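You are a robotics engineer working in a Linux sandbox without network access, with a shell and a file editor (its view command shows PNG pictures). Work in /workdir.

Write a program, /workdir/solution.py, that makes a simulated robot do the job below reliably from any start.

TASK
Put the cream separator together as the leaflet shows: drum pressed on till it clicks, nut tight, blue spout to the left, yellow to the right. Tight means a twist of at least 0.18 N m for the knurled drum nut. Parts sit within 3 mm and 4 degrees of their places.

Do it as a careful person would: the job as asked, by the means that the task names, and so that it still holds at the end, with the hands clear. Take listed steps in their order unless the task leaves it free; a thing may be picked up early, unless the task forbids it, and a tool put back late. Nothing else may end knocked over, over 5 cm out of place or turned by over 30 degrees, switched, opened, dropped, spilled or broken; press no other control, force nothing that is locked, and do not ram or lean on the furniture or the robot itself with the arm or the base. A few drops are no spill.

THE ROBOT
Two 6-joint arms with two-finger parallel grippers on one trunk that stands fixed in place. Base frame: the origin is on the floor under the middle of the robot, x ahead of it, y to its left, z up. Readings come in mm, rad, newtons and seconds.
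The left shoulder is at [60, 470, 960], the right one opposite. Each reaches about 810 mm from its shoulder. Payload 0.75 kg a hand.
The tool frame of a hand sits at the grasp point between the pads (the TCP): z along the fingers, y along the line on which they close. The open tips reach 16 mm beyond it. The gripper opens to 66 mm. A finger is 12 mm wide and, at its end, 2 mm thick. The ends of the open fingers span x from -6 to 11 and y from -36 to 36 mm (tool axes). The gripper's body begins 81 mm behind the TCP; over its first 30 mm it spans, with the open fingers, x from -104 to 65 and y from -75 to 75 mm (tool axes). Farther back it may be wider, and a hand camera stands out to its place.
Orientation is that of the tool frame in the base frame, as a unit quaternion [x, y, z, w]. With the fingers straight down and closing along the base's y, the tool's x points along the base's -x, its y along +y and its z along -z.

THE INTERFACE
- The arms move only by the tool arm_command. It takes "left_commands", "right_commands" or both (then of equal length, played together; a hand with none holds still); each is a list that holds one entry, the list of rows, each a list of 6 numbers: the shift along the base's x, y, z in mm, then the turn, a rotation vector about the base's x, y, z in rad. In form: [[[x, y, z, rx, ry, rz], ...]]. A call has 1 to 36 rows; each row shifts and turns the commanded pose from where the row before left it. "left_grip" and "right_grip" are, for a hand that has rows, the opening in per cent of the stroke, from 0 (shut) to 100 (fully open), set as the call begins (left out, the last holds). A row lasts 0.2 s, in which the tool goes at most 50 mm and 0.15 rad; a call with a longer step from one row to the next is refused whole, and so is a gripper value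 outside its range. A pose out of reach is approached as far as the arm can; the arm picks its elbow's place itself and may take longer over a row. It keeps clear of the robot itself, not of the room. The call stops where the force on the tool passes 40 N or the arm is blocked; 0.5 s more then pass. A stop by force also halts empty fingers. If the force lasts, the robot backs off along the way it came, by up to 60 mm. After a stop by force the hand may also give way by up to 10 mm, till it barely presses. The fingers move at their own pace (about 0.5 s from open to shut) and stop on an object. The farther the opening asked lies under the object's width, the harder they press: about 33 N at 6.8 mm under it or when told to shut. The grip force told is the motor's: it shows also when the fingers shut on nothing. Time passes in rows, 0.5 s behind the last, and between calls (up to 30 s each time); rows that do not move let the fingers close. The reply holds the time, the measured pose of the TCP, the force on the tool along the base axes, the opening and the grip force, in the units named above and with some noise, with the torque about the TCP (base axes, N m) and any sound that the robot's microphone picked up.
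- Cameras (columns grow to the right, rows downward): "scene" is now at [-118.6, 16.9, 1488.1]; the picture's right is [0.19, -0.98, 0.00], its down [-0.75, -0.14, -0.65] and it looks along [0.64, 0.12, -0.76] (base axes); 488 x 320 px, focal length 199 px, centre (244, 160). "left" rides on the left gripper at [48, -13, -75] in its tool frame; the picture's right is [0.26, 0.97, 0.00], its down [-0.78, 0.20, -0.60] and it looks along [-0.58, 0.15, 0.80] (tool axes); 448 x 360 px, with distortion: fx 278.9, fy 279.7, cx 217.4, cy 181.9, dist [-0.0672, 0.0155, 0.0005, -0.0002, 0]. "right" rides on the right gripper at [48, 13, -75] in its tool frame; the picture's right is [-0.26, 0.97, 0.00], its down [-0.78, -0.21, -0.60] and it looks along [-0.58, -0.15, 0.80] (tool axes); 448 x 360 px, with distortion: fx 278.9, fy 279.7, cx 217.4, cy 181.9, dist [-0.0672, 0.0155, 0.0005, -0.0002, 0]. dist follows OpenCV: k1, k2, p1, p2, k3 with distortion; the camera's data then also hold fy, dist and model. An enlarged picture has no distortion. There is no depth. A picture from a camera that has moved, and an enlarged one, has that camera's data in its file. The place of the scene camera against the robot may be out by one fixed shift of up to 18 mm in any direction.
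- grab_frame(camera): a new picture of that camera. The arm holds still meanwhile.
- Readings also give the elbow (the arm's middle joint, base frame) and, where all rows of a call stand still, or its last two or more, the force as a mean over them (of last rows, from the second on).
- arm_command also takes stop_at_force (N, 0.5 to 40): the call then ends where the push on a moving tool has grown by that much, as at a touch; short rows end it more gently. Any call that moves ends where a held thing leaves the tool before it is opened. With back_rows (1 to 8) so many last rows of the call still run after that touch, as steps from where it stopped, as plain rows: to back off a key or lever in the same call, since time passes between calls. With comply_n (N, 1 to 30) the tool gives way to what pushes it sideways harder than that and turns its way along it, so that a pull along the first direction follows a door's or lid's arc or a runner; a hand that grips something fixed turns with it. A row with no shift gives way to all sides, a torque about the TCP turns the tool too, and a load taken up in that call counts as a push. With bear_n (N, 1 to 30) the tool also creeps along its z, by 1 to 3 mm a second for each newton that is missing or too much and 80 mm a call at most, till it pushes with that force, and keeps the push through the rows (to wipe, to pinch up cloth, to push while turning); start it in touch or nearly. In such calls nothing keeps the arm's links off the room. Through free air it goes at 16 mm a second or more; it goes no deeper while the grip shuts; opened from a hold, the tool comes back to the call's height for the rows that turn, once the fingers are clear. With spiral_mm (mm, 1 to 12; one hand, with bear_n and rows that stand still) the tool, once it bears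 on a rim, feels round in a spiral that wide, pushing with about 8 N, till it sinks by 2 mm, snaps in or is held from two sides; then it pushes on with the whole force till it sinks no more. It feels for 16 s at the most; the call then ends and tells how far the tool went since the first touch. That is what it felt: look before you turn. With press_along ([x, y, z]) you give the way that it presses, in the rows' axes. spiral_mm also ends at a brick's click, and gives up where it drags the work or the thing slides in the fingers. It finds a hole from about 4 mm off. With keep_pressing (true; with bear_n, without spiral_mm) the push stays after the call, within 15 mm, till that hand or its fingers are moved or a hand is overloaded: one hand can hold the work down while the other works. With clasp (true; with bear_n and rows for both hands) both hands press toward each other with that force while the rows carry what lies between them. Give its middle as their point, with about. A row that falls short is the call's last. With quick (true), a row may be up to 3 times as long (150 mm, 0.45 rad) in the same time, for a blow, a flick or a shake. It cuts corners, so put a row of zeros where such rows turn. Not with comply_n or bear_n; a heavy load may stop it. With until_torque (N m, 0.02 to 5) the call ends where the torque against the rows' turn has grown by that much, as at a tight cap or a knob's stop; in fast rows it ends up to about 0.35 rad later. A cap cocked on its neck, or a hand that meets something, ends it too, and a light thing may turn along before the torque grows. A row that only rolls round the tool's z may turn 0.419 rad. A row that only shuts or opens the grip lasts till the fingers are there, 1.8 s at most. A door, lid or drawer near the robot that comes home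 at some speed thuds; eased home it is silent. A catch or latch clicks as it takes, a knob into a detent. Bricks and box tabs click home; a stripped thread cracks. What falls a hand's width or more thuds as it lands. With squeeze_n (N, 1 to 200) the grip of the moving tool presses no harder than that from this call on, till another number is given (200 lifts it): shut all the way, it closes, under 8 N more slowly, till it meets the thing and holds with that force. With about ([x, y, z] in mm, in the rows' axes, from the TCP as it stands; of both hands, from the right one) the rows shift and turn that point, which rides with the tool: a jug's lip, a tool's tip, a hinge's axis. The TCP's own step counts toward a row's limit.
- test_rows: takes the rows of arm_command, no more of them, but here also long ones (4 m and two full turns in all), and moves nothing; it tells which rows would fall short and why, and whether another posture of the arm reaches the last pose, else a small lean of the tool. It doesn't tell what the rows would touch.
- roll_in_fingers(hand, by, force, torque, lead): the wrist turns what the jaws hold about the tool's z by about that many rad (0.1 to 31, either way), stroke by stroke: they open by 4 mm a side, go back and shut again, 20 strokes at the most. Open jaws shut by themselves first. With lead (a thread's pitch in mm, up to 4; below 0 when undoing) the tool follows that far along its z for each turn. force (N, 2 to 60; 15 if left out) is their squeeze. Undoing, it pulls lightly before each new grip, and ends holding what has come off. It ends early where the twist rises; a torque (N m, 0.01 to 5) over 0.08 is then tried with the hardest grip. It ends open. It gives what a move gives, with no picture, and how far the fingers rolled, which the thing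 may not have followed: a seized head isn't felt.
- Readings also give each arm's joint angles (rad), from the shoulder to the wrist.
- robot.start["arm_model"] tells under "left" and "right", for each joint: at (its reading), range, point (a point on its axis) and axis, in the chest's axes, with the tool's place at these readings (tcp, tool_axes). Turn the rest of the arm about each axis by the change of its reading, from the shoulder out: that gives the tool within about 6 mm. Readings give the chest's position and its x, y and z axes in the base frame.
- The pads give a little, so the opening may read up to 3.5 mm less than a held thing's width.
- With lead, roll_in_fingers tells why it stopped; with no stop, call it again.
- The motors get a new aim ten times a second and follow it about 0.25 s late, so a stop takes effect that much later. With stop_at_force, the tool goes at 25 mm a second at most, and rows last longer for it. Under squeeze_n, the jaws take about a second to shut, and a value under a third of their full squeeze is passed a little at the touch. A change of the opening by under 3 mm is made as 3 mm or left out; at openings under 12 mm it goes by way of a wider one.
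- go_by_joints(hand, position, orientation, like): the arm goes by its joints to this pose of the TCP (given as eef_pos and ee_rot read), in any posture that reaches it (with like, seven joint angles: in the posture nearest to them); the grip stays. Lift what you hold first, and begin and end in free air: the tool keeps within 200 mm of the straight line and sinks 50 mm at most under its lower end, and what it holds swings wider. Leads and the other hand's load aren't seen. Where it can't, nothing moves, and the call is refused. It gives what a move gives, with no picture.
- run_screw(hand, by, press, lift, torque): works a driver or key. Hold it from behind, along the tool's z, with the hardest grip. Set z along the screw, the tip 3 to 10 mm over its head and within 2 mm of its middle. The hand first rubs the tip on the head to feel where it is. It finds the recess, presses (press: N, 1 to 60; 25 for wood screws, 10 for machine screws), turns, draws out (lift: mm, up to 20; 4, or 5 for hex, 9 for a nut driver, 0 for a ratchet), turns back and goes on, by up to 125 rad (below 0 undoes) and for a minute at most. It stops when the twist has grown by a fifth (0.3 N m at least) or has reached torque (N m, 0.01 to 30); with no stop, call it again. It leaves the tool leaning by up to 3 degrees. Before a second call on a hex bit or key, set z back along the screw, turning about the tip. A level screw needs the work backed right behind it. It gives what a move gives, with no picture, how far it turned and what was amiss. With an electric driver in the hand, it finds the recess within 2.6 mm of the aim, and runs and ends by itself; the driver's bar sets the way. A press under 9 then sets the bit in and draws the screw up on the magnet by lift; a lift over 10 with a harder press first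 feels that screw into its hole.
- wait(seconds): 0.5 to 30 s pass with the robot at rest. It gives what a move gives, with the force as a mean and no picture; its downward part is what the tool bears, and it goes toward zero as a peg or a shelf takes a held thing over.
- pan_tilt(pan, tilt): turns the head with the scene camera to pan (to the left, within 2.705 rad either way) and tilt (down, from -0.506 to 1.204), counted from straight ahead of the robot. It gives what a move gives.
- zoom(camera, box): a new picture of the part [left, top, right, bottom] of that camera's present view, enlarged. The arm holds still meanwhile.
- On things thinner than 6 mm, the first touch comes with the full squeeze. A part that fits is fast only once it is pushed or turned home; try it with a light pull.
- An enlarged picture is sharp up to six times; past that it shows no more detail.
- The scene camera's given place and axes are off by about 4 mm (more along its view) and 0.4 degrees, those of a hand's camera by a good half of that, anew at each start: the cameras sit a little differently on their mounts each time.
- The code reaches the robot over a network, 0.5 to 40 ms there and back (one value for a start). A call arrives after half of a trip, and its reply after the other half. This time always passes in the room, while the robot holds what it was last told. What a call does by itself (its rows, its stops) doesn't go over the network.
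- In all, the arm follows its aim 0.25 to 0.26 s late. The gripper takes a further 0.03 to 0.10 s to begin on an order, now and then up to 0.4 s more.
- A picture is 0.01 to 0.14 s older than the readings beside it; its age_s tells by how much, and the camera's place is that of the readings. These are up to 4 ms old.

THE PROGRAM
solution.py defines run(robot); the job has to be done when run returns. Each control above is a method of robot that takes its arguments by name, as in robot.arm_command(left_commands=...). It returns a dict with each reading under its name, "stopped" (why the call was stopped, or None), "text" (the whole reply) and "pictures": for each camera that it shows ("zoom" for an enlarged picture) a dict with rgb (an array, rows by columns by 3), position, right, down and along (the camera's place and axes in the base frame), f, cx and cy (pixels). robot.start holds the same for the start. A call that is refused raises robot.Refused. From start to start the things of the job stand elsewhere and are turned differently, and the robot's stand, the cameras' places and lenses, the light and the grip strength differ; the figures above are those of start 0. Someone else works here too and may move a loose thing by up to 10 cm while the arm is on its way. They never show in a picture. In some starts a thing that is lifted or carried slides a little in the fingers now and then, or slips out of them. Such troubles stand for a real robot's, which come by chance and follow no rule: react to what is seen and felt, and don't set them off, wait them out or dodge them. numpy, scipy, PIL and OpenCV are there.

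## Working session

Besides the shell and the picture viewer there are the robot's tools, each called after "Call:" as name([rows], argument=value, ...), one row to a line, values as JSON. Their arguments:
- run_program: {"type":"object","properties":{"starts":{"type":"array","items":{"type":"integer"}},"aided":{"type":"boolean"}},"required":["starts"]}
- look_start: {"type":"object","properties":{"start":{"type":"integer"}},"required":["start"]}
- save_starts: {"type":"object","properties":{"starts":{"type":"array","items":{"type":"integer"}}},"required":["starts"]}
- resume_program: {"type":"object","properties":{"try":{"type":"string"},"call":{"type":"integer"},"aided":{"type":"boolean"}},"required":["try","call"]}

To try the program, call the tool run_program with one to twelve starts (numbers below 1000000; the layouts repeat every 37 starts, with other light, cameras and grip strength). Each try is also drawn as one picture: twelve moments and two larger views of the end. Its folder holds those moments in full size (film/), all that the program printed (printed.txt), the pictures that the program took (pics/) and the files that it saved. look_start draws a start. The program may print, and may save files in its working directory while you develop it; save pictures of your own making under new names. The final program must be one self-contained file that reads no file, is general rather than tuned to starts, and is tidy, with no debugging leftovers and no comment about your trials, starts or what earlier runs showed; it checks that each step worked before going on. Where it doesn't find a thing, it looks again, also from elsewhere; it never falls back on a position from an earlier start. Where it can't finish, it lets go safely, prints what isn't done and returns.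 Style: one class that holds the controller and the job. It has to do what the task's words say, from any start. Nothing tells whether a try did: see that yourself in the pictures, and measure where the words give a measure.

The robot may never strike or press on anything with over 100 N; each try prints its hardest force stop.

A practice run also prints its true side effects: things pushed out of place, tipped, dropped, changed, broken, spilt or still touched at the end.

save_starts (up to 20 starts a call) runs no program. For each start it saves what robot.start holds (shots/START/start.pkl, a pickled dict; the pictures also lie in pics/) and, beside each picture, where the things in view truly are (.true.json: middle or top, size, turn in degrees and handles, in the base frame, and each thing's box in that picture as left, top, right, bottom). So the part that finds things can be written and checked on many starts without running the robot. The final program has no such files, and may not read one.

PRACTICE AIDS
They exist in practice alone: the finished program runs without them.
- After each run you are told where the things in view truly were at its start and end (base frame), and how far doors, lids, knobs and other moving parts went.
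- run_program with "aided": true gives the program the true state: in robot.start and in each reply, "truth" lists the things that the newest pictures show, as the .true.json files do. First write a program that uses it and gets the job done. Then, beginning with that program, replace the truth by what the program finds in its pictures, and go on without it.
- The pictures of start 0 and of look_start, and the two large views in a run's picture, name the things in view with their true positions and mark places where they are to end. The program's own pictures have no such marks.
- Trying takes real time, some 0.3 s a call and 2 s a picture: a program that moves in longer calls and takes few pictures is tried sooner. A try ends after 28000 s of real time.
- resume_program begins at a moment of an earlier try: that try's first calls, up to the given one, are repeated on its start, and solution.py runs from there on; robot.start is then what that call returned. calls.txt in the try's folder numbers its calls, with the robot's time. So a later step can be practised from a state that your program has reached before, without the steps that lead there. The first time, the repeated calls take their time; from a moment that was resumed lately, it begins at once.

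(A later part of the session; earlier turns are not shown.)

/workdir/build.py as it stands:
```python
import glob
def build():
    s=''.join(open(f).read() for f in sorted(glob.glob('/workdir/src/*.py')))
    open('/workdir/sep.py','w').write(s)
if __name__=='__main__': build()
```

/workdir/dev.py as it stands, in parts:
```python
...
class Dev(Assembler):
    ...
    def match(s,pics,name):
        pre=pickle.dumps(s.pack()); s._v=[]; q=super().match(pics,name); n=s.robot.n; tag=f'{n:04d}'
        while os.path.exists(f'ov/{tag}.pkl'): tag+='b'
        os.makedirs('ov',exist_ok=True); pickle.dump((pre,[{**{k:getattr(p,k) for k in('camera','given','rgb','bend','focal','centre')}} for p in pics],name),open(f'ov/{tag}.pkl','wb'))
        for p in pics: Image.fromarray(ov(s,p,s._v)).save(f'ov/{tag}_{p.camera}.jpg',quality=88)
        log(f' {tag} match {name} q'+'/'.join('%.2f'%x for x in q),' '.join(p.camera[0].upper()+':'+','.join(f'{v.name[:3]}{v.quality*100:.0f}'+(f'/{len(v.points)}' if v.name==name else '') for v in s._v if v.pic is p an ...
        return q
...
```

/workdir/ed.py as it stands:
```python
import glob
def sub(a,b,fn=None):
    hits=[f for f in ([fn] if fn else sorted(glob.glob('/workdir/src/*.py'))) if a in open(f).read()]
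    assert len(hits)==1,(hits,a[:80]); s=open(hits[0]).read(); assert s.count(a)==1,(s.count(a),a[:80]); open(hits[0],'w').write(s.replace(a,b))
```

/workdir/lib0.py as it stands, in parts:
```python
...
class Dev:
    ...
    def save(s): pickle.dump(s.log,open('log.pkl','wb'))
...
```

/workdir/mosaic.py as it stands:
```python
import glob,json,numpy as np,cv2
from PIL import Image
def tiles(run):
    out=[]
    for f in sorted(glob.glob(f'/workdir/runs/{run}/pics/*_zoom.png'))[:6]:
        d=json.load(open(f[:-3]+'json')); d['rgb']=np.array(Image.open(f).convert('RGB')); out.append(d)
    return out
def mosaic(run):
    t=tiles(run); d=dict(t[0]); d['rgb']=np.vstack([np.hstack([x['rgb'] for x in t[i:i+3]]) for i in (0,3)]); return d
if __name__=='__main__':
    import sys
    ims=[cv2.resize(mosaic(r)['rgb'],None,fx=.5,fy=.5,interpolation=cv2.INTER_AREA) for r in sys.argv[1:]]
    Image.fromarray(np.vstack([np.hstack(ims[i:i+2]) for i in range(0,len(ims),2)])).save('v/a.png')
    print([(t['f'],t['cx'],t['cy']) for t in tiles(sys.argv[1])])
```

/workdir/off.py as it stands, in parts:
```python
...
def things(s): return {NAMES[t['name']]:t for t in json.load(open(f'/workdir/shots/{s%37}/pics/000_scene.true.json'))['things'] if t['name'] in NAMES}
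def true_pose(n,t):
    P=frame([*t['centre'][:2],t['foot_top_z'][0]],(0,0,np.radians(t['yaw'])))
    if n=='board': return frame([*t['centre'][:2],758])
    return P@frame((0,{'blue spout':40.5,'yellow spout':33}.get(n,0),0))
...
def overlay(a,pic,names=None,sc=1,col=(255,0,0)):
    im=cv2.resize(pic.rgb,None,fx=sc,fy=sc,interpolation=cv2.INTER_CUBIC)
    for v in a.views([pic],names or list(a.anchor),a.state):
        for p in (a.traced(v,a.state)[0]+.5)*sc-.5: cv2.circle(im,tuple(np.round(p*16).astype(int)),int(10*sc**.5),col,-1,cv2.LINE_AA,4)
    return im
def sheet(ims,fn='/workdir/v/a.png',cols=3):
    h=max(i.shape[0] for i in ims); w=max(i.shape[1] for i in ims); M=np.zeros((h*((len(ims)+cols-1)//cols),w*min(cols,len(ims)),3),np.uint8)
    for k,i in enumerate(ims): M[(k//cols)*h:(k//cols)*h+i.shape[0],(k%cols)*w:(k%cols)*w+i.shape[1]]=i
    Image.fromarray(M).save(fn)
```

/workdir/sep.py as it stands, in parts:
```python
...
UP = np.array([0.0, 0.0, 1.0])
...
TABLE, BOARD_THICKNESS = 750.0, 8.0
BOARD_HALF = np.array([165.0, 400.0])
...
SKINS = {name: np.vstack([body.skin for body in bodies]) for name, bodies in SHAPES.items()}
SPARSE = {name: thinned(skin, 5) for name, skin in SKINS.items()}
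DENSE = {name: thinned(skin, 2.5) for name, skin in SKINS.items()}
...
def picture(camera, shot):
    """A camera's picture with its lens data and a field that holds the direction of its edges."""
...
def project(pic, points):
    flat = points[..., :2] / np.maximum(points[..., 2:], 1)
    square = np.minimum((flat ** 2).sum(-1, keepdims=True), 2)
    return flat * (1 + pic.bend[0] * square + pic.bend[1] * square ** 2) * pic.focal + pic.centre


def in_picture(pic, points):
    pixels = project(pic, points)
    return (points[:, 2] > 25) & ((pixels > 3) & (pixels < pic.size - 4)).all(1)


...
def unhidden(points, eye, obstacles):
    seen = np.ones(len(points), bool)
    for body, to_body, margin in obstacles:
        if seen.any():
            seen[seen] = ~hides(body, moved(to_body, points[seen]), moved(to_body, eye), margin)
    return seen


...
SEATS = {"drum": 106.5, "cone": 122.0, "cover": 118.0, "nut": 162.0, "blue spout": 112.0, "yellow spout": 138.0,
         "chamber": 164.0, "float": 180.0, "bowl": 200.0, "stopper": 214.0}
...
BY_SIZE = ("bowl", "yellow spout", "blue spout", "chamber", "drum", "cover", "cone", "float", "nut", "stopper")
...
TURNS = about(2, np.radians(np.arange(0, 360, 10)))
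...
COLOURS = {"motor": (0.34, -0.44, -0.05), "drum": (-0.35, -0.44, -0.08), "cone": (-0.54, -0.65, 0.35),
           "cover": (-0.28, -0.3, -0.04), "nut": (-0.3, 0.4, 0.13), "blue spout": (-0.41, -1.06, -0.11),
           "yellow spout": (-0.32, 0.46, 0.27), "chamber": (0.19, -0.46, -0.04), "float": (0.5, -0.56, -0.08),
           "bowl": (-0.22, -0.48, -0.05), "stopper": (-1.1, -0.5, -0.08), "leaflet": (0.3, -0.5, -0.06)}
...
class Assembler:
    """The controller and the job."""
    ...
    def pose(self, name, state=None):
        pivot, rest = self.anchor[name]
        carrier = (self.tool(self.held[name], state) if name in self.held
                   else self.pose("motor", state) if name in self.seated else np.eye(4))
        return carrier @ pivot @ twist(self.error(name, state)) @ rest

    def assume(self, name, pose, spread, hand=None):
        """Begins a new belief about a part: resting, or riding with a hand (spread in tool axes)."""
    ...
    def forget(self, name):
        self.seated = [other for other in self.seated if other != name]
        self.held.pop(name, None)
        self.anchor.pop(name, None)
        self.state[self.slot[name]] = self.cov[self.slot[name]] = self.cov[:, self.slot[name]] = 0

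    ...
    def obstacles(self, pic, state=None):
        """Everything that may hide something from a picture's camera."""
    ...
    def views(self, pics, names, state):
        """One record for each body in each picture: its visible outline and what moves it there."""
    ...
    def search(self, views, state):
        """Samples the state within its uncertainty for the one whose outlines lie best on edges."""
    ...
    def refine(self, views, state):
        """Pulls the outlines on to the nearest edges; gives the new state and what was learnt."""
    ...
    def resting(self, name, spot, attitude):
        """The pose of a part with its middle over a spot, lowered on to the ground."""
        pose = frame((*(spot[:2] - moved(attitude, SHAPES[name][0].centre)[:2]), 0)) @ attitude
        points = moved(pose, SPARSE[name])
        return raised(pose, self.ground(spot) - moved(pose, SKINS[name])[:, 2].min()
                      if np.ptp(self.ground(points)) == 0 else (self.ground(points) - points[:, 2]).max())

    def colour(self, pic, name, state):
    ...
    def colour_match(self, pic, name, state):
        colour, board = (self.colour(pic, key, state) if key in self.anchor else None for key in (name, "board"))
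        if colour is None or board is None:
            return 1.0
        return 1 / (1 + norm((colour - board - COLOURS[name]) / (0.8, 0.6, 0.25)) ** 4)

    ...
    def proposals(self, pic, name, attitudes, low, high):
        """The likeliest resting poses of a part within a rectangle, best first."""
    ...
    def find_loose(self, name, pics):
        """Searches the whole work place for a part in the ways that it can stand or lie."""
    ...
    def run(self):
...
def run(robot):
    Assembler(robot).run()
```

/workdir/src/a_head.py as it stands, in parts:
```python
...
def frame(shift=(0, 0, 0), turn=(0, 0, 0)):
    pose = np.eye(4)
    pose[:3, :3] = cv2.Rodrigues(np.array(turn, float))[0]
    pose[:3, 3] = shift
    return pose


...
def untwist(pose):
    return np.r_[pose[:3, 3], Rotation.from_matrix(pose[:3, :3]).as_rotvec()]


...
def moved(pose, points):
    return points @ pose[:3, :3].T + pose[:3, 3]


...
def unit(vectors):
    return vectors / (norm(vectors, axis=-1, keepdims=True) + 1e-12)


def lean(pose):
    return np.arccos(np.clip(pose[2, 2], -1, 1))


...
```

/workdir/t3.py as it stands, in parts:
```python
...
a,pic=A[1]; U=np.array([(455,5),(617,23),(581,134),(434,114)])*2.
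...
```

```bash
cd /workdir; head -40 runs/032_start68/log.txt | grep -E "find|ASTRAY|match" | cut -c1-200; sed -n 40,60p runs/032_start68/log.txt | grep -E "find|ASTRAY|match" | cut -c1-200; ls runs/032_start68/ov | head -20; cat t2.py | head -40; ls shots | wc -l; ls pics | head
```

```text
 10 find motor 10.1 1s (0.0 0.0 0.0 tilt -0.0 0.0) err[-0.   0.   0.2] tt0
 0010 match motor q0.91 S:mot91/324 (0.0 0.0 0.0 tilt 0.0 0.0) err[0.  0.  0.2] tt0
 10 find leaflet 6.0 3s (159.5 -302.6 -6.9 tilt 30.2 -3.4 yaw -7.2) 
 10 find bowl 7.9 2s (85.9 319.7 0.1 tilt -0.2 -0.1) err[-0.2  0.6  0.1] tt0
 10 find yellow spout 9.2 3s (-121.5 -337.5 -0.1 tilt -0.0 -0.0 yaw -140.2) err[-0.6 -0.2 -0. ] tt0
 10 find blue spout 10.1 3s (39.8 -200.4 0.1 tilt -0.1 0.2 yaw -0.0) err[-0.3 -0.6  0.3] tt0
 10 find chamber 9.5 2s (-130.5 174.4 -0.1 tilt 0.0 -0.0) err[-0.5  0.4  0.1] tt0
 10 find drum 3.7 1s (-179.1 57.1 0.0 tilt -0.0 0.0) err[-1.1  0.2  0.5] tt0
 10 find cover 4.3 1s (-209.9 -130.1 2.3 tilt -1.8 0.5) err[-1.5  0.1  2.3] tt0
 10 find cone 4.3 1s (-213.2 -48.1 -0.6 tilt 0.1 -0.0) err[-0.2 -0.1 -0.6] tt0
 10 find float 4.2 1s (-222.7 339.3 -3.2 tilt -17.0 0.4) err[-0.   1.3 -1.1] tt17
 10 find nut 0.0 1s  
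 10 find stopper 3.0 16s (127.9 -59.1 -8.0 tilt 0.1 0.1 yaw 24.3) err[-0.  -0.   0.1] tt0
 0012 match motor q0.80 L:mot80/229,con33 (0.0 0.0 0.0 tilt 0.0 0.0) err[0.  0.  0.2] tt0
 0014 match motor q0.78 L:mot78/183,sto26 (0.0 0.0 0.0 tilt 0.0 0.0) err[0.  0.  0.2] tt0
 0016 match motor q0.72 L:mot72/174 (0.0 0.0 0.0 tilt 0.0 0.0) err[0.  0.  0.2] tt0
 0019 match motor q0.74 R:mot74/229 (0.0 0.0 0.0 tilt 0.0 0.0) err[0.  0.  0.2] tt0
 0021 match motor q0.69 R:mot69/173 (0.0 0.0 0.0 tilt 0.0 0.0) err[0.  0.  0.2] tt0
 0023 match motor q0.75 R:mot75/177 (0.0 0.0 0.0 tilt 0.0 0.0) err[0.  0.  0.2] tt0
 30 ASTRAY ['nut'] []
 36 ASTRAY ['nut'] []
 36 find nut 0.0 0s  
 0038 match motor q0.82 L:mot82/209 (0.0 0.0 0.0 tilt 0.0 0.0) err[0.  0.  0.2] tt0
 38 find nut 0.0 0s  
 0041 match motor q0.77 R:mot77/209 (0.0 0.0 0.0 tilt 0.0 0.0) err[0.  0.  0.2] tt0
 41 find nut 2.1 0s (91.0 -141.1 5.7 tilt 43.7 -0.2) err[158.1   7.9   4. ] tt0
 0052 match drum q0.61 R:dru61/246 (-178.5 57.1 0.1 tilt -0.1 0.0) err[-0.5  0.2  0.6] tt0
 0054 match drum q0.64 R:dru64/252 (-178.4 57.1 0.2 tilt -0.1 0.1) err[-0.4  0.1  0.7] tt0
 0056 match drum q0.64 R:dru64/248 (-178.3 57.3 0.3 tilt -0.0 0.2) err[-0.3  0.4  0.8] tt0
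 0062 match drum q0.73 R:dru73/160 (-181.1 54.0 8.5 tilt 0.9 0.9) err[-0.6 -0.5  1. ] tt1
0010.pkl
0010_scene.jpg
0012.pkl
0012_left.jpg
0014.pkl
0014_left.jpg
0016.pkl
0016_left.jpg
0019.pkl
0019_right.jpg
0021.pkl
0021_right.jpg
0023.pkl
0023_right.jpg
0030_astray.jpg
0036_astray.jpg
0038.pkl
0038_left.jpg
0041.pkl
0041_right.jpg
from off import *
ims=[]
for s in (1,7,9,17,25,28,31,33):
    a=fake(s); pic=picture('scene',mosaic(f'013_start{s}')); th=things(s)
    flat=[n for n in th if th[n]['tilt']==0]
    for n in flat: a.assume(n,true_pose(n,th[n]),[.5,.5,0,0,0,.01*(n!='board')])
    a.fit([pic],flat); a.assume('holder',true_pose('motor',th['motor'])@frame((-125,40,0)),[0]*6)
    u=project(pic,moved(inv(a.camera(pic)),np.array(th['stopper']['centre']))).astype(int); im=overlay(a,pic,sc=3)
    ims.append(im[3*u[1]-170:3*u[1]+170,3*u[0]-180:3*u[0]+180]); print(s,th['stopper'])
sheet(ims,cols=4)
37
```

```bash
cd /workdir; python -c "
from PIL import Image
a=Image.open('runs/032_start68/ov/0010_scene.jpg'); b=Image.open('runs/032_start68/ov/0041_right.jpg'); c=Image.open('runs/032_start68/ov/0038_left.jpg'); print(a.size,b.size)
W=Image.new('RGB',(max(a.width,b.width*2),a.height+b.height)); W.paste(a,(0,0)); W.paste(c,(0,a.height)); W.paste(b,(b.width,a.height)); W.save('v/a.png')"; cat off.py
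```

```text
(1464, 640) (896, 720)
"""offline helpers"""
import sys; sys.path.insert(0,'/workdir')

from sep import *
import sep,pickle,json,glob,time
from PIL import Image
from mosaic import mosaic
np.set_printoptions(precision=2,suppress=True,linewidth=220)
NAMES={'separator motor':'motor','separator drum':'drum','dividing cone':'cone','drum cover':'cover','knurled drum nut':'nut','skim milk spout':'blue spout','cream spout':'yellow spout','float chamber':'chamber','milk float':'float','separator bowl':'bowl','milk stopper':'stopper','dairy board':'board'}
def things(s): return {NAMES[t['name']]:t for t in json.load(open(f'/workdir/shots/{s%37}/pics/000_scene.true.json'))['things'] if t['name'] in NAMES}
def true_pose(n,t):
    P=frame([*t['centre'][:2],t['foot_top_z'][0]],(0,0,np.radians(t['yaw'])))
    if n=='board': return frame([*t['centre'][:2],758])
    return P@frame((0,{'blue spout':40.5,'yellow spout':33}.get(n,0),0))
def fake(s,cls=None):
    st=pickle.load(open(f'/workdir/shots/{s%37}/start.pkl','rb')); a=(cls or Assembler)(Record(start=st))
    for h in SIDE: a.q[h]=np.array([.25*SIDE[h],-.55,1.95,0,1.6,0]); a.reading[h]=a.tool(h)
    return a
def overlay(a,pic,names=None,sc=1,col=(255,0,0)):
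    im=cv2.resize(pic.rgb,None,fx=sc,fy=sc,interpolation=cv2.INTER_CUBIC)
    for v in a.views([pic],names or list(a.anchor),a.state):
        for p in (a.traced(v,a.state)[0]+.5)*sc-.5: cv2.circle(im,tuple(np.round(p*16).astype(int)),int(10*sc**.5),col,-1,cv2.LINE_AA,4)
    return im
def sheet(ims,fn='/workdir/v/a.png',cols=3):
    h=max(i.shape[0] for i in ims); w=max(i.shape[1] for i in ims); M=np.zeros((h*((len(ims)+cols-1)//cols),w*min(cols,len(ims)),3),np.uint8)
    for k,i in enumerate(ims): M[(k//cols)*h:(k//cols)*h+i.shape[0],(k%cols)*w:(k%cols)*w+i.shape[1]]=i
    Image.fromarray(M).save(fn)
```

View /workdir/v/a.png

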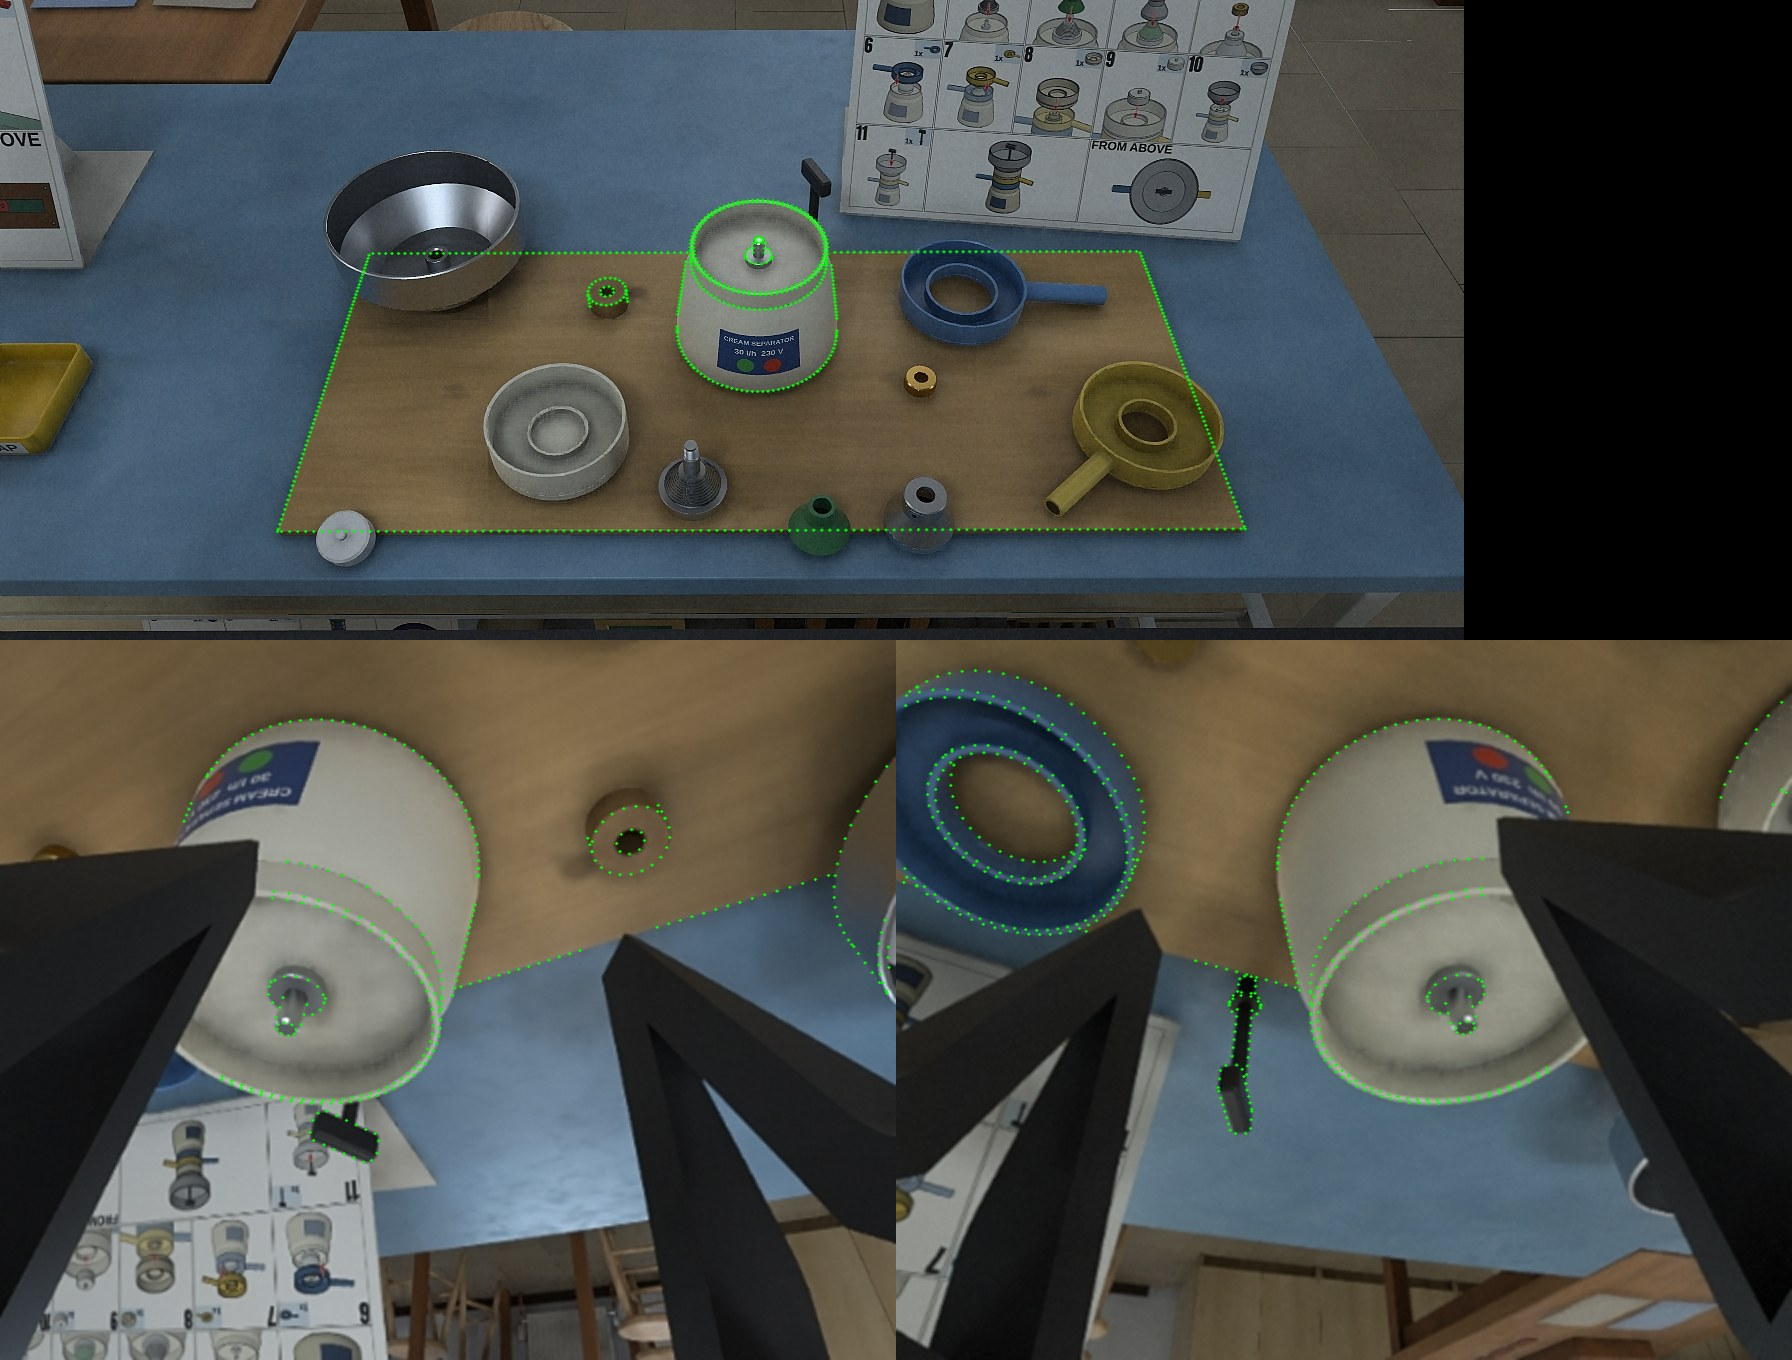

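```bash
cd /workdir; cat > t12.py <<'E'
"""finder terms on logged overviews"""
from off import *
import os
def load(f):
    pre,pics,name=pickle.load(open(f,'rb')); d=pickle.loads(pre); a=Assembler.__new__(Assembler); vars(a).update(d)
    out=[]
    for p in pics:
        g=p['given']; out.append(picture(p['camera'],dict(rgb=p['rgb'],position=g[:3,3],right=g[:3,0],down=g[:3,1],along=g[:3,2],f=p['focal'][0],fy=p['focal'][1],cx=p['centre'][0]+.5,cy=p['centre'][1]+.5,dist=p['bend'])))
    return a,out,name
if __name__=='__main__':
  name=sys.argv[1]
  for f in sorted(glob.glob('runs/0[23]*/ov/0010.pkl')):
    s=int(f.split('start')[1].split('/')[0]); a,pics,_=load(f); pic=pics[0]; a.match(pics,'motor'); th=things(s)
    if name not in th: continue
    o=np.array([*th['motor']['centre'][:2],758])-a.pose('motor')[:3,3]
    P=true_pose(name,th[name]); P[:3,3]-=o
    a.assume(name,P,(3,3,.3,.003,.003,0)); v=a.views(pics,[name],a.state)
    if not v: print(f,'hidden'); continue
    st=a.search(v,a.state); v=a.views(pics,[name],st); st,_=a.refine(v,st)
    c=a.colour(pic,name,st)-a.colour(pic,'board',st); cm=a.colour_match(pic,name,st); a.forget(name)
    m=a.pose('board')[:2,3]; pr=a.proposals(pic,name,TURNS[:1],m-(215,530),m+(310,530)); rank=[i for i,(sp,_) in enumerate(pr) if norm(sp[:2]-P[:2,3])<10]
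    print(f.split('/')[1],'q',[round(x.quality,2) for x in v],[len(x.points) for x in v],'col',c,'cm %.2f'%cm,'rank',rank,'tilt',th[name]['tilt'])
E
OMP_NUM_THREADS=1 python t12.py nut
```

```text
027_start1 q [np.float64(0.72)] [23] col [-0.49  0.52  0.15] cm 0.99 rank [0] tilt 0
027_start2 q [np.float64(0.81)] [25] col [-1.02  1.24  0.35] cm 0.07 rank [0] tilt 0
027_start22 q [np.float64(0.83)] [23] col [-0.93  0.87  0.23] cm 0.35 rank [0] tilt 0
027_start3 q [np.float64(0.68)] [24] col [-0.41  0.42  0.12] cm 1.00 rank [0] tilt 0
029_start22 q [np.float64(0.8)] [23] col [-0.45  0.29  0.07] cm 0.98 rank [0] tilt 0
029_start34 q [np.float64(0.73)] [29] col [-0.75  0.78  0.18] cm 0.64 rank [0] tilt 0
029_start5 q [np.float64(0.78)] [23] col [-0.68  0.71  0.16] cm 0.80 rank [0] tilt 0
029_start9 q [np.float64(0.79)] [30] col [-0.66  0.68  0.2 ] cm 0.80 rank [0] tilt 0
032_start39 q [np.float64(0.76)] [28] col [-0.78  0.84  0.22] cm 0.48 rank [0] tilt 0
032_start42 q [np.float64(0.74)] [28] col [-0.72  0.68  0.06] cm 0.75 rank [0] tilt 0
032_start57 q [np.float64(0.84)] [23] col [-0.76  1.15  0.3 ] cm 0.15 rank [0] tilt 0
032_start68 q [np.float64(0.8)] [30] col [-0.67  0.77  0.15] cm 0.73 rank [0] tilt 0
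```

```bash
cd /workdir; cat > t13.py <<'E'
from t12 import *
def cols(a,pic,name,state):
    camera=a.camera(pic,state); points=moved(a.pose(name,state),DENSE[name][:600]); points=points+unit(camera[:3,3]-points)
    points=points[in_picture(pic,moved(inv(camera),points))]; points=points[unhidden(points,camera[:3,3],a.obstacles(pic,state))]
    if len(points)<5: return None
    c,r=project(pic,moved(inv(camera),points)).round().astype(int).T; px=pic.rgb[r,c].astype(float)
    M=np.array([[1/3,1/3,1/3],[1,0,-1],[-.5,1,-.5]])
    return np.r_[M@np.log(np.median(px,0)+1), M@np.log(px.mean(0)+1)]
R={}
fs=sorted(glob.glob('runs/0[23]*/ov/0010.pkl'))
for f in fs:
    s=int(f.split('start')[1].split('/')[0]); a,pics,_=load(f); pic=pics[0]; a.match(pics,'motor'); th=things(s)
    o=np.array([*th['motor']['centre'][:2],758])-a.pose('motor')[:3,3]
    N=[n for n in BY_SIZE if n in th and th[n]['tilt']<3]
    for n in N:
        P=true_pose(n,th[n]); P[:3,3]-=o; a.assume(n,P,(1,1,.3,.003,.003,0.01))
    a.match(pics,'motor'); b=cols(a,pic,'board',a.state)
    for n in N+['motor']:
        c=cols(a,pic,n,a.state)
        if c is not None: R.setdefault(n,[]).append(c-b)
    print(f,b)
for n,v in R.items(): v=np.array(v); print('%-13s'%n,len(v),'mean',v.mean(0),'sd',v.std(0),'now',COLOURS[n])
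print(np.array(R['nut']))
E
OMP_NUM_THREADS=1 python t13.py; ls runs | head -40 | tr '\n' ' '; cat mosaic.py; cat t3.py | head -30
```

```text
runs/027_start1/ov/0010.pkl [4.38 0.54 0.1  4.36 0.51 0.09]
runs/027_start2/ov/0010.pkl [4.39 0.44 0.09 4.38 0.41 0.09]
runs/027_start22/ov/0010.pkl [4.39 0.58 0.11 4.37 0.57 0.11]
runs/027_start3/ov/0010.pkl [4.33 0.49 0.11 4.29 0.46 0.1 ]
runs/029_start22/ov/0010.pkl [4.39 0.58 0.1  4.37 0.57 0.11]
runs/029_start34/ov/0010.pkl [4.53 0.59 0.08 4.5  0.56 0.08]
runs/029_start5/ov/0010.pkl [4.46 0.42 0.11 4.43 0.38 0.1 ]
runs/029_start9/ov/0010.pkl [4.35 0.61 0.12 4.35 0.57 0.11]
runs/032_start39/ov/0010.pkl [4.19 0.49 0.11 4.17 0.49 0.11]
runs/032_start42/ov/0010.pkl [4.37 0.39 0.05 4.34 0.35 0.05]
runs/032_start57/ov/0010.pkl [4.48 0.54 0.09 4.44 0.52 0.09]
runs/032_start68/ov/0010.pkl [4.37 0.5  0.09 4.35 0.48 0.09]
bowl          12 mean [-0.28 -0.46 -0.02 -0.12 -0.55 -0.07] sd [0.07 0.11 0.04 0.05 0.03 0.  ] now (-0.22, -0.48, -0.05)
yellow spout  12 mean [-0.32  0.45  0.26 -0.24  0.41  0.24] sd [0.04 0.05 0.02 0.04 0.04 0.01] now (-0.32, 0.46, 0.27)
blue spout    12 mean [-0.41 -1.12 -0.08 -0.33 -1.11 -0.07] sd [0.04 0.02 0.02 0.02 0.02 0.01] now (-0.41, -1.06, -0.11)
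chamber       12 mean [ 0.19 -0.45 -0.04  0.23 -0.41 -0.04] sd [0.04 0.02 0.01 0.03 0.02 0.01] now (0.19, -0.46, -0.04)
drum          12 mean [-0.37 -0.46 -0.08 -0.24 -0.46 -0.06] sd [0.04 0.1  0.01 0.05 0.06 0.01] now (-0.35, -0.44, -0.08)
cover         12 mean [-0.3  -0.37 -0.06 -0.2  -0.4  -0.06] sd [0.04 0.15 0.03 0.04 0.09 0.01] now (-0.28, -0.3, -0.04)
cone          10 mean [-0.52 -0.64  0.36 -0.48 -0.52  0.31] sd [0.06 0.04 0.02 0.05 0.04 0.01] now (-0.54, -0.65, 0.35)
float         9 mean [ 0.54 -0.56 -0.07  0.44 -0.5  -0.07] sd [0.02 0.03 0.01 0.03 0.03 0.01] now (0.5, -0.56, -0.08)
nut           12 mean [-0.45  0.4   0.12 -0.22  0.41  0.13] sd [0.12 0.11 0.03 0.12 0.06 0.02] now (-0.3, 0.4, 0.13)
motor         12 mean [ 0.34 -0.41 -0.05  0.32 -0.42 -0.05] sd [0.02 0.02 0.01 0.02 0.02 0.01] now (0.34, -0.44, -0.05)
stopper       11 mean [-0.92 -0.67 -0.08 -0.54 -0.64 -0.07] sd [0.14 0.12 0.02 0.1  0.07 0.  ] now (-1.1, -0.5, -0.08)
[[-0.37  0.26  0.07 -0.3   0.42  0.13]
 [-0.58  0.52  0.14 -0.23  0.41  0.13]
 [-0.5   0.42  0.16 -0.3   0.41  0.14]
 [-0.2   0.25  0.08 -0.19  0.4   0.13]
 [-0.43  0.37  0.13 -0.27  0.38  0.13]
 [-0.65  0.56  0.16 -0.51  0.54  0.17]
 [-0.3   0.29  0.11 -0.2   0.37  0.12]
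 [-0.52  0.53  0.12 -0.08  0.43  0.15]
 [-0.38  0.46  0.13 -0.13  0.41  0.14]
 [-0.43  0.28  0.1  -0.2   0.43  0.14]
 [-0.42  0.37  0.12 -0.03  0.28  0.1 ]
 [-0.56  0.51  0.12 -0.22  0.44  0.13]]
002_start1 004_start0 005_start0 006_start0 007_start0 008_start0 009_start1 009_start2 009_start3 009_start4 010_start1 010_start2 010_start3 011_start2 012_start0 013_start1 013_start14 013_start17 013_start20 013_start25 013_start28 013_start31 013_start33 013_start35 013_start36 013_start7 013_start9 014_start0 015_start0 016_start0 017_start0 018_start0 019_start0 020_start0 021_start0 022_start0 023_start0 024_start0 025_start0 026_start0 import glob,json,numpy as np,cv2
from PIL import Image
def tiles(run):
    out=[]
    for f in sorted(glob.glob(f'/workdir/runs/{run}/pics/*_zoom.png'))[:6]:
        d=json.load(open(f[:-3]+'json')); d['rgb']=np.array(Image.open(f).convert('RGB')); out.append(d)
    return out
def mosaic(run):
    t=tiles(run); d=dict(t[0]); d['rgb']=np.vstack([np.hstack([x['rgb'] for x in t[i:i+3]]) for i in (0,3)]); return d
if __name__=='__main__':
    import sys
    ims=[cv2.resize(mosaic(r)['rgb'],None,fx=.5,fy=.5,interpolation=cv2.INTER_AREA) for r in sys.argv[1:]]
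    Image.fromarray(np.vstack([np.hstack(ims[i:i+2]) for i in range(0,len(ims),2)])).save('v/a.png')
    print([(t['f'],t['cx'],t['cy']) for t in tiles(sys.argv[1])])
from off import *
from scipy.optimize import least_squares
A={}
for s in (1,7,9,14,17,20,25,28,31,33,35,36):
    a=fake(s); pic=picture('scene',mosaic(f'013_start{s}')); th=things(s)
    flat=[n for n in th if th[n]['tilt']==0]
    for n in flat: a.assume(n,true_pose(n,th[n]),[.5,.5,0,0,0,.01*(n!='board')])
    v=a.fit([pic],flat); a.assume('holder',true_pose('motor',th['motor'])@frame((-143,40,0)),[8,8,0,0,0,0]); v+=a.fit([pic],['holder']); A[s]=a,pic
    print(s,' '.join(f'{x.name[:3]}{x.quality:.2f}' for x in v if x.name in('holder','stopper','board')),(a.pose('holder')-a.pose('motor'))[:2,3],end=' | ')
a,pic=A[1]; U=np.array([(455,5),(617,23),(581,134),(434,114)])*2.
def res(x):
    P=frame((x[0],x[1],750),(0,0,x[2]))@about(1,x[3]); X=moved(P,np.array([(0,x[4]/2,x[5]),(0,-x[4]/2,x[5]),(0,-x[4]/2,0),(0,x[4]/2,0)]))
    return (project(pic,moved(inv(a.camera(pic)),X))-U).ravel()
r=least_squares(res,[750,-400,0,0,380,270]); print(r.x,r.fun)
def scan(name,make,x0,steps):
    def score(x):
        SHAPES[name]=make(x); t=0
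        for a,pic in A.values():
            if name in a.anchor:
                for v in a.views([pic],[name],a.state): a.refine([v],a.state); t+=v.quality
        return t
    x=np.array(x0,float); b=score(x)
    for it in range(4):
        for i in range(len(x)):
            for sg in(1,-1):
                y=x.copy(); y[i]+=sg*steps/(1+it); c=score(y)
                if c>b: x,b=y,c
    print(name,x,b)
scan('holder',lambda x:[lathe([(x[0],0,0),(x[1],0,1),(x[1],x[2],1),(x[0],x[2],1),(x[0],0,0)])],[6.5,16,20],.8)
scan('stopper',lambda x:[lathe([(0,0,0),(x[0],0,1),(x[0],x[1],0),(10,x[1],1),(10,x[2],1),(x[3],x[2],0),(x[3],89,0),(0,89,0)]),box((-x[4],x[4]),(-x[5],x[5]),(x[6],x[7]))],[5.3,14,17,4.4,21.5,5.3,88.5,103.5],.7)
```

```bash
cd /workdir; PYTHONPATH=. python - <<'E'
from ed import sub
sub('''        points = moved(self.pose(name, state), SPARSE[name][:600])
        points = points + unit(camera[:3, 3] - points)''','''        points = moved(self.pose(name, state), DENSE[name][:600])
        points = points + unit(camera[:3, 3] - points)''')
sub('np.log(np.median(pic.rgb[rows, columns], 0) + 1.0)','np.log(pic.rgb[rows, columns].mean(0) + 1)')
sub('/ (0.8, 0.6, 0.25)) ** 4)','/ (0.7, 0.45, 0.18)) ** 4)')
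sub('''COLOURS = {"motor": (0.34, -0.44, -0.05), "drum": (-0.35, -0.44, -0.08), "cone": (-0.54, -0.65, 0.35),
           "cover": (-0.28, -0.3, -0.04), "nut": (-0.3, 0.4, 0.13), "blue spout": (-0.41, -1.06, -0.11),
           "yellow spout": (-0.32, 0.46, 0.27), "chamber": (0.19, -0.46, -0.04), "float": (0.5, -0.56, -0.08),
           "bowl": (-0.22, -0.48, -0.05), "stopper": (-1.1, -0.5, -0.08), "leaflet": (0.3, -0.5, -0.06)}''',
'''COLOURS = {"motor": (0.32, -0.42, -0.05), "drum": (-0.24, -0.46, -0.06), "cone": (-0.48, -0.55, 0.31),
           "cover": (-0.2, -0.4, -0.06), "nut": (-0.22, 0.41, 0.13), "blue spout": (-0.33, -1.11, -0.07),
           "yellow spout": (-0.24, 0.41, 0.24), "chamber": (0.23, -0.41, -0.04), "float": (0.44, -0.5, -0.07),
           "bowl": (-0.12, -0.55, -0.07), "stopper": (-0.7, -0.6, -0.07), "leaflet": (0.2, -0.5, -0.06)}''')
E
python build.py; grep -E "stopper" runs/032_start42/log.txt | head -5 | cut -c1-200; ls runs/032_start42/ck*; cat t10.py; cat t8.py | head -40
```

```text
 10 find stopper 3.2 16s (115.8 125.0 -8.0 tilt 0.1 0.1 yaw 71.6) err[ 8.9  0.1 -7.9] tt0
PLAN stopper None
PLAN stopper None
PLAN stopper None
PLAN stopper None
runs/032_start42/ck_blu498.pkl
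runs/032_start42/ck_blu527.pkl
runs/032_start42/ck_blu554.pkl
runs/032_start42/ck_blu576.pkl
runs/032_start42/ck_bow785.pkl
runs/032_start42/ck_bow817.pkl
runs/032_start42/ck_cha661.pkl
runs/032_start42/ck_con120.pkl
runs/032_start42/ck_con75.pkl
runs/032_start42/ck_con95.pkl
runs/032_start42/ck_cov159.pkl
runs/032_start42/ck_dru36.pkl
runs/032_start42/ck_flo707.pkl
runs/032_start42/ck_flo735.pkl
runs/032_start42/ck_nut200.pkl
runs/032_start42/ck_tighten.pkl
runs/032_start42/ck_yel621.pkl
"""stopper plans under random arm errors"""
from t6 import *
class A(Assembler):
    def take_stock(a): pass
    def transfer(a,m): a.out+=' ['+desc(a,m)+str((m.goal-a.pose('motor'))[:2,3].round())+']'; a.assume(m.name,m.goal,[0]*6)
N=int(sys.argv[1])
for s in map(int,sys.argv[2:]):
  for k in range(N):
    a=setup(s); a.__class__=A; t0=time.time(); a.out=f'{s}: '; r=np.random.default_rng(k)
    for h in SIDE: a.state[a.slot[h,'joints']]=r.normal(size=6)*(.012,.012,.012,.04,.04,.04); a.state[a.slot[h,'base']]=r.normal(size=6)*(2,2,2,.004,.004,.004)
    for n in SEATS:
        if n in('drum','blue spout'): a.free_stopper()
        if n=='stopper':
          a.out+=' '+n[:3]+':'; lim=DIRECT
          for k in range(3):
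            m=a.plan(n,lim)
            if m is None: a.out+='NONE'; break
            a.out+=desc(a,m)+('' if m.final else '>')
            if m.final: break
            a.assume(n,m.goal,[0]*6); lim=m.cost+5
        a.assume(n,a.seat(n),[0]*6); a.count_as_seated(n)
    print(a.out,'%.0fs'%(time.time()-t0),flush=True)
from t6 import *
n='stopper'
for s in map(int,sys.argv[1:]):
    a=setup(s); P=a.pose(n); c=moved(P,np.array([0,0,96.])); D=moved(P,DENSE[n])
    print(s,'at',c.round(),'rel',(c-a.pose('motor')[:3,3]).round()[:2],'yaw',np.degrees(untwist(P)[5]).round(),'d',[int(norm(c[:2]-SHOULDERS[h][:2])) for h in SIDE],'bowl',(a.pose('bowl')[:2,3]-c[:2]).round())
    T=a.terrain(without=n)
    for h in SIDE:
        hd=np.degrees(np.arctan2(*(c[:2]-SHOULDERS[h][:2])[::-1])); print(h,'heading',hd.round(),'handle rel',((np.degrees(untwist(P)[5])-hd+90)%180-90).round())
        for height,depth in((96,8),(96,3.5),(75,3.5),(60,8)):
          for tilt in np.arange(37.5,91,7.5):
            row=''
            for sw in np.arange(-40,41,5):
                tool=frame((*c[:2],P[2,3]+height))@tool_pointing(np.radians(hd+sw),np.radians(tilt))@frame((-3.5,0,depth-16))
                st=max(strain(a.solve(h,tool)),strain(a.solve(h,raised(tool,15))))
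                if st==np.inf: row+='.'; continue
                ch='t'
                for op,cc in((26,'a'),(30,'b'),(38,'c'),(50,'d'),(64,'e')):
                    if a.way_in(h,tool,Record(opening=op),T,np.zeros((1,3))) is not None: ch=cc.upper() if a.way_in(h,tool,Record(opening=op),T,D) is not None else (cc if ch.islower() else ch)
                row+=ch
            if row.strip('.t'): print('  ',height,depth,tilt,row)
```

```bash
cd /workdir; PYTHONPATH=. python - <<'E'
from ed import sub
sub('''        found = [(level, (5, 5, 0.3, 0.003, 0.003, spin))]
        if name in COLOURS and "board" in self.anchor and name != "leaflet":
            away = spot[:2] - self.pose("board")[:2, 3]
            beyond = abs(away) - BOARD_HALF
            foot = norm(SKINS[name][moved(attitude, SKINS[name])[:, 2] < 1 + moved(
                attitude, SKINS[name])[:, 2].min(), :2], axis=1).max()
            if -10 < beyond.max() < foot + 10:
                outward = np.r_[np.sign(away) * (beyond == beyond.max()), 0]
                slope = np.arctan(BOARD_THICKNESS / (foot + max(beyond.max(), 0)))
                tipped = frame(turn=slope * np.cross(UP, outward)) @ frame(turn=untwist(pose)[3:])
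                found.append((self.resting(name, spot, tipped), (5, 5, 2, 0.08, 0.08, spin)))
        return found
''','''        if name not in SEATS:
            return [(level, (5, 5, 0.3, 0.003, 0.003, spin))]
        away = spot[:2] - self.pose("board")[:2, 3]
        beyond, heights = abs(away) - BOARD_HALF, moved(attitude, SKINS[name])[:, 2]
        foot = norm(SKINS[name][heights < heights.min() + 1, :2], axis=1).max()
        found = [(level, (5, 5, 7 if -12 < beyond.max() < foot + 12 else 0.3, 0.003, 0.003, spin))]
        if -10 < beyond.max() < foot + 10 and foot > BOARD_THICKNESS:
            outward = np.r_[np.sign(away) * (beyond == beyond.max()), 0]
            slope = np.arctan(BOARD_THICKNESS / (foot + max(beyond.max(), 0)))
            tipped = frame(turn=slope * np.cross(UP, outward)) @ frame(turn=untwist(pose)[3:])
            found.append((self.resting(name, spot, tipped), (5, 5, 2, 0.08, 0.08, spin)))
        return found
''')
E
python build.py; cat > t14.py <<'E'
"""replay the survey (find + calibration pictures) of logged runs"""
from t12 import *
import dev
def err(a,n,th):
    L=SKINS[n]; c=moved(a.pose(n),(L.max(0)+L.min(0))/2); o=np.array([*th['motor']['centre'][:2],758])-a.pose('motor')[:3,3]
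    return c+o-th[n]['centre']
def survey(run):
    s=int(run.split('start')[1]); th=things(s); fs=sorted(glob.glob(f'runs/{run}/ov/00[012]*.pkl'))
    a,pics,_=load(fs[0]); a.match(pics,'motor'); ev={}
    for n in('leaflet',*BY_SIZE): ev[n]=a.find_loose(n,pics)
    e0={n:err(a,n,th) for n in BY_SIZE if n in a.anchor and n in th}
    for f in fs[1:7]:
        b,p,nm=load(f)
        if nm!='motor': break
        a.now,a.reading,a.q=b.now,b.reading,b.q; a.match(p,'motor')
    out=run+' lf%.1f'%ev['leaflet']
    for n in BY_SIZE:
        out+=f' {n[:3]}{ev[n]:.1f}'
        if n in e0 and max(norm(e0[n]),norm(err(a,n,th)))>2.5: out+=f'{e0[n].round()}>{err(a,n,th).round()}t{th[n]["tilt"]}/{np.degrees(lean(a.pose(n))):.0f}'
    print(out,flush=True); return a
if __name__=='__main__':
    for r in sys.argv[1:]: a=survey(r)
E
(OMP_NUM_THREADS=1 python t14.py 032_start42 032_start39 032_start57 032_start68 027_start1 027_start2 > /tmp/a.txt 2>&1 & OMP_NUM_THREADS=1 python t14.py 027_start22 027_start3 029_start34 029_start5 029_start9 > /tmp/b.txt 2>&1; wait); cat /tmp/a.txt /tmp/b.txt
```

```text
032_start42 lf5.3 bow9.2 yel8.6 blu8.5 cha9.3 dru3.7 cov3.4 con1.9 flo3.7 nut2.1 sto3.6[ 17.   0. -15.]>[ 11.   0. -11.]t0/0
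032_start39 lf6.5 bow7.5 yel9.0 blu8.9 cha9.4 dru3.8 cov3.8 con3.5[ 2. -0. -5.]>[-0. -0. -0.]t0/0 flo3.2 nut2.2 sto2.8[ 14.  -1. -12.]>[ 14.  -1. -12.]t0/0
032_start57 lf5.5 bow8.5 yel9.2 blu8.1 cha8.7 dru3.4 cov4.0 con3.8 flo3.4 nut2.2 sto3.6
032_start68 lf6.0 bow8.7 yel9.1 blu10.0 cha9.4 dru3.7 cov4.4[ 1. -1. -2.]>[-1. -0.  1.]t0/0 con4.5[ 1. -0. -3.]>[ 1. -0. -3.]t0/0 flo4.1 nut2.5 sto3.5
027_start1 lf6.5 bow8.7 yel8.4 blu7.9 cha8.2 dru3.7 cov3.1 con1.5 flo2.9 nut1.8 sto1.7[ 3.  0. -4.]>[ 0.  1. -0.]t80/80
027_start2 lf4.6 bow8.4 yel9.0 blu9.1 cha9.1 dru4.0 cov3.4 con3.9 flo3.2 nut2.3 sto2.6[ 9. -1. -7.]>[ 1. -0. -1.]t0/0
027_start22 lf7.0 bow7.7 yel9.1 blu8.5 cha8.6 dru3.3 cov2.9 con1.5 flo2.6 nut2.2 sto2.0
027_start3 lf5.2 bow8.0 yel8.0 blu7.9 cha8.6 dru3.4 cov2.8 con1.0 flo2.5 nut1.6 sto3.5[ 8.  1. -7.]>[ 0. -0. -1.]t0/0
029_start34 lf6.2 bow9.6 yel9.3 blu9.7 cha9.6 dru3.8 cov3.8 con3.3 flo3.5 nut1.6 sto2.9
029_start5 lf5.9 bow8.8 yel8.6 blu8.3 cha8.8 dru3.6 cov3.1 con2.0 flo3.3 nut2.1 sto3.3[ 9.  0. -8.]>[ 0.  0. -0.]t0/0
029_start9 lf6.5 bow9.2 yel9.4 blu10.2 cha9.7 dru3.7 cov3.9 con5.1 flo3.9 nut2.3 sto4.0
```

```bash
cd /workdir; cat > t15.py <<'E'
from t14 import *
ims=[]
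for run in sys.argv[1:]:
    s=int(run.split('start')[1]); th=things(s); fs=sorted(glob.glob(f'runs/{run}/ov/00[012]*.pkl'))
    for f in fs[:7]:
        a,pics,_=load(f); a.match(pics,'motor'); p=pics[0]
        o=np.array([*th['motor']['centre'][:2],758])-a.pose('motor')[:3,3]; P=true_pose('stopper',th['stopper']); P[:3,3]-=o
        a.assume('stopper',P,[0]*6); X=moved(inv(a.camera(p)),moved(P,np.array([[0,0,50.]])))
        if not in_picture(p,X)[0]: continue
        u=project(p,X)[0].astype(int); im=np.pad(overlay(a,p,['stopper'],sc=3),((200,200),(200,200),(0,0))); ims.append(im[3*u[1]:3*u[1]+400,3*u[0]+50:3*u[0]+350])
sheet(ims,cols=6)
E
OMP_NUM_THREADS=1 python t15.py 032_start42 032_start39 027_start3
```

```text
(no output)
```

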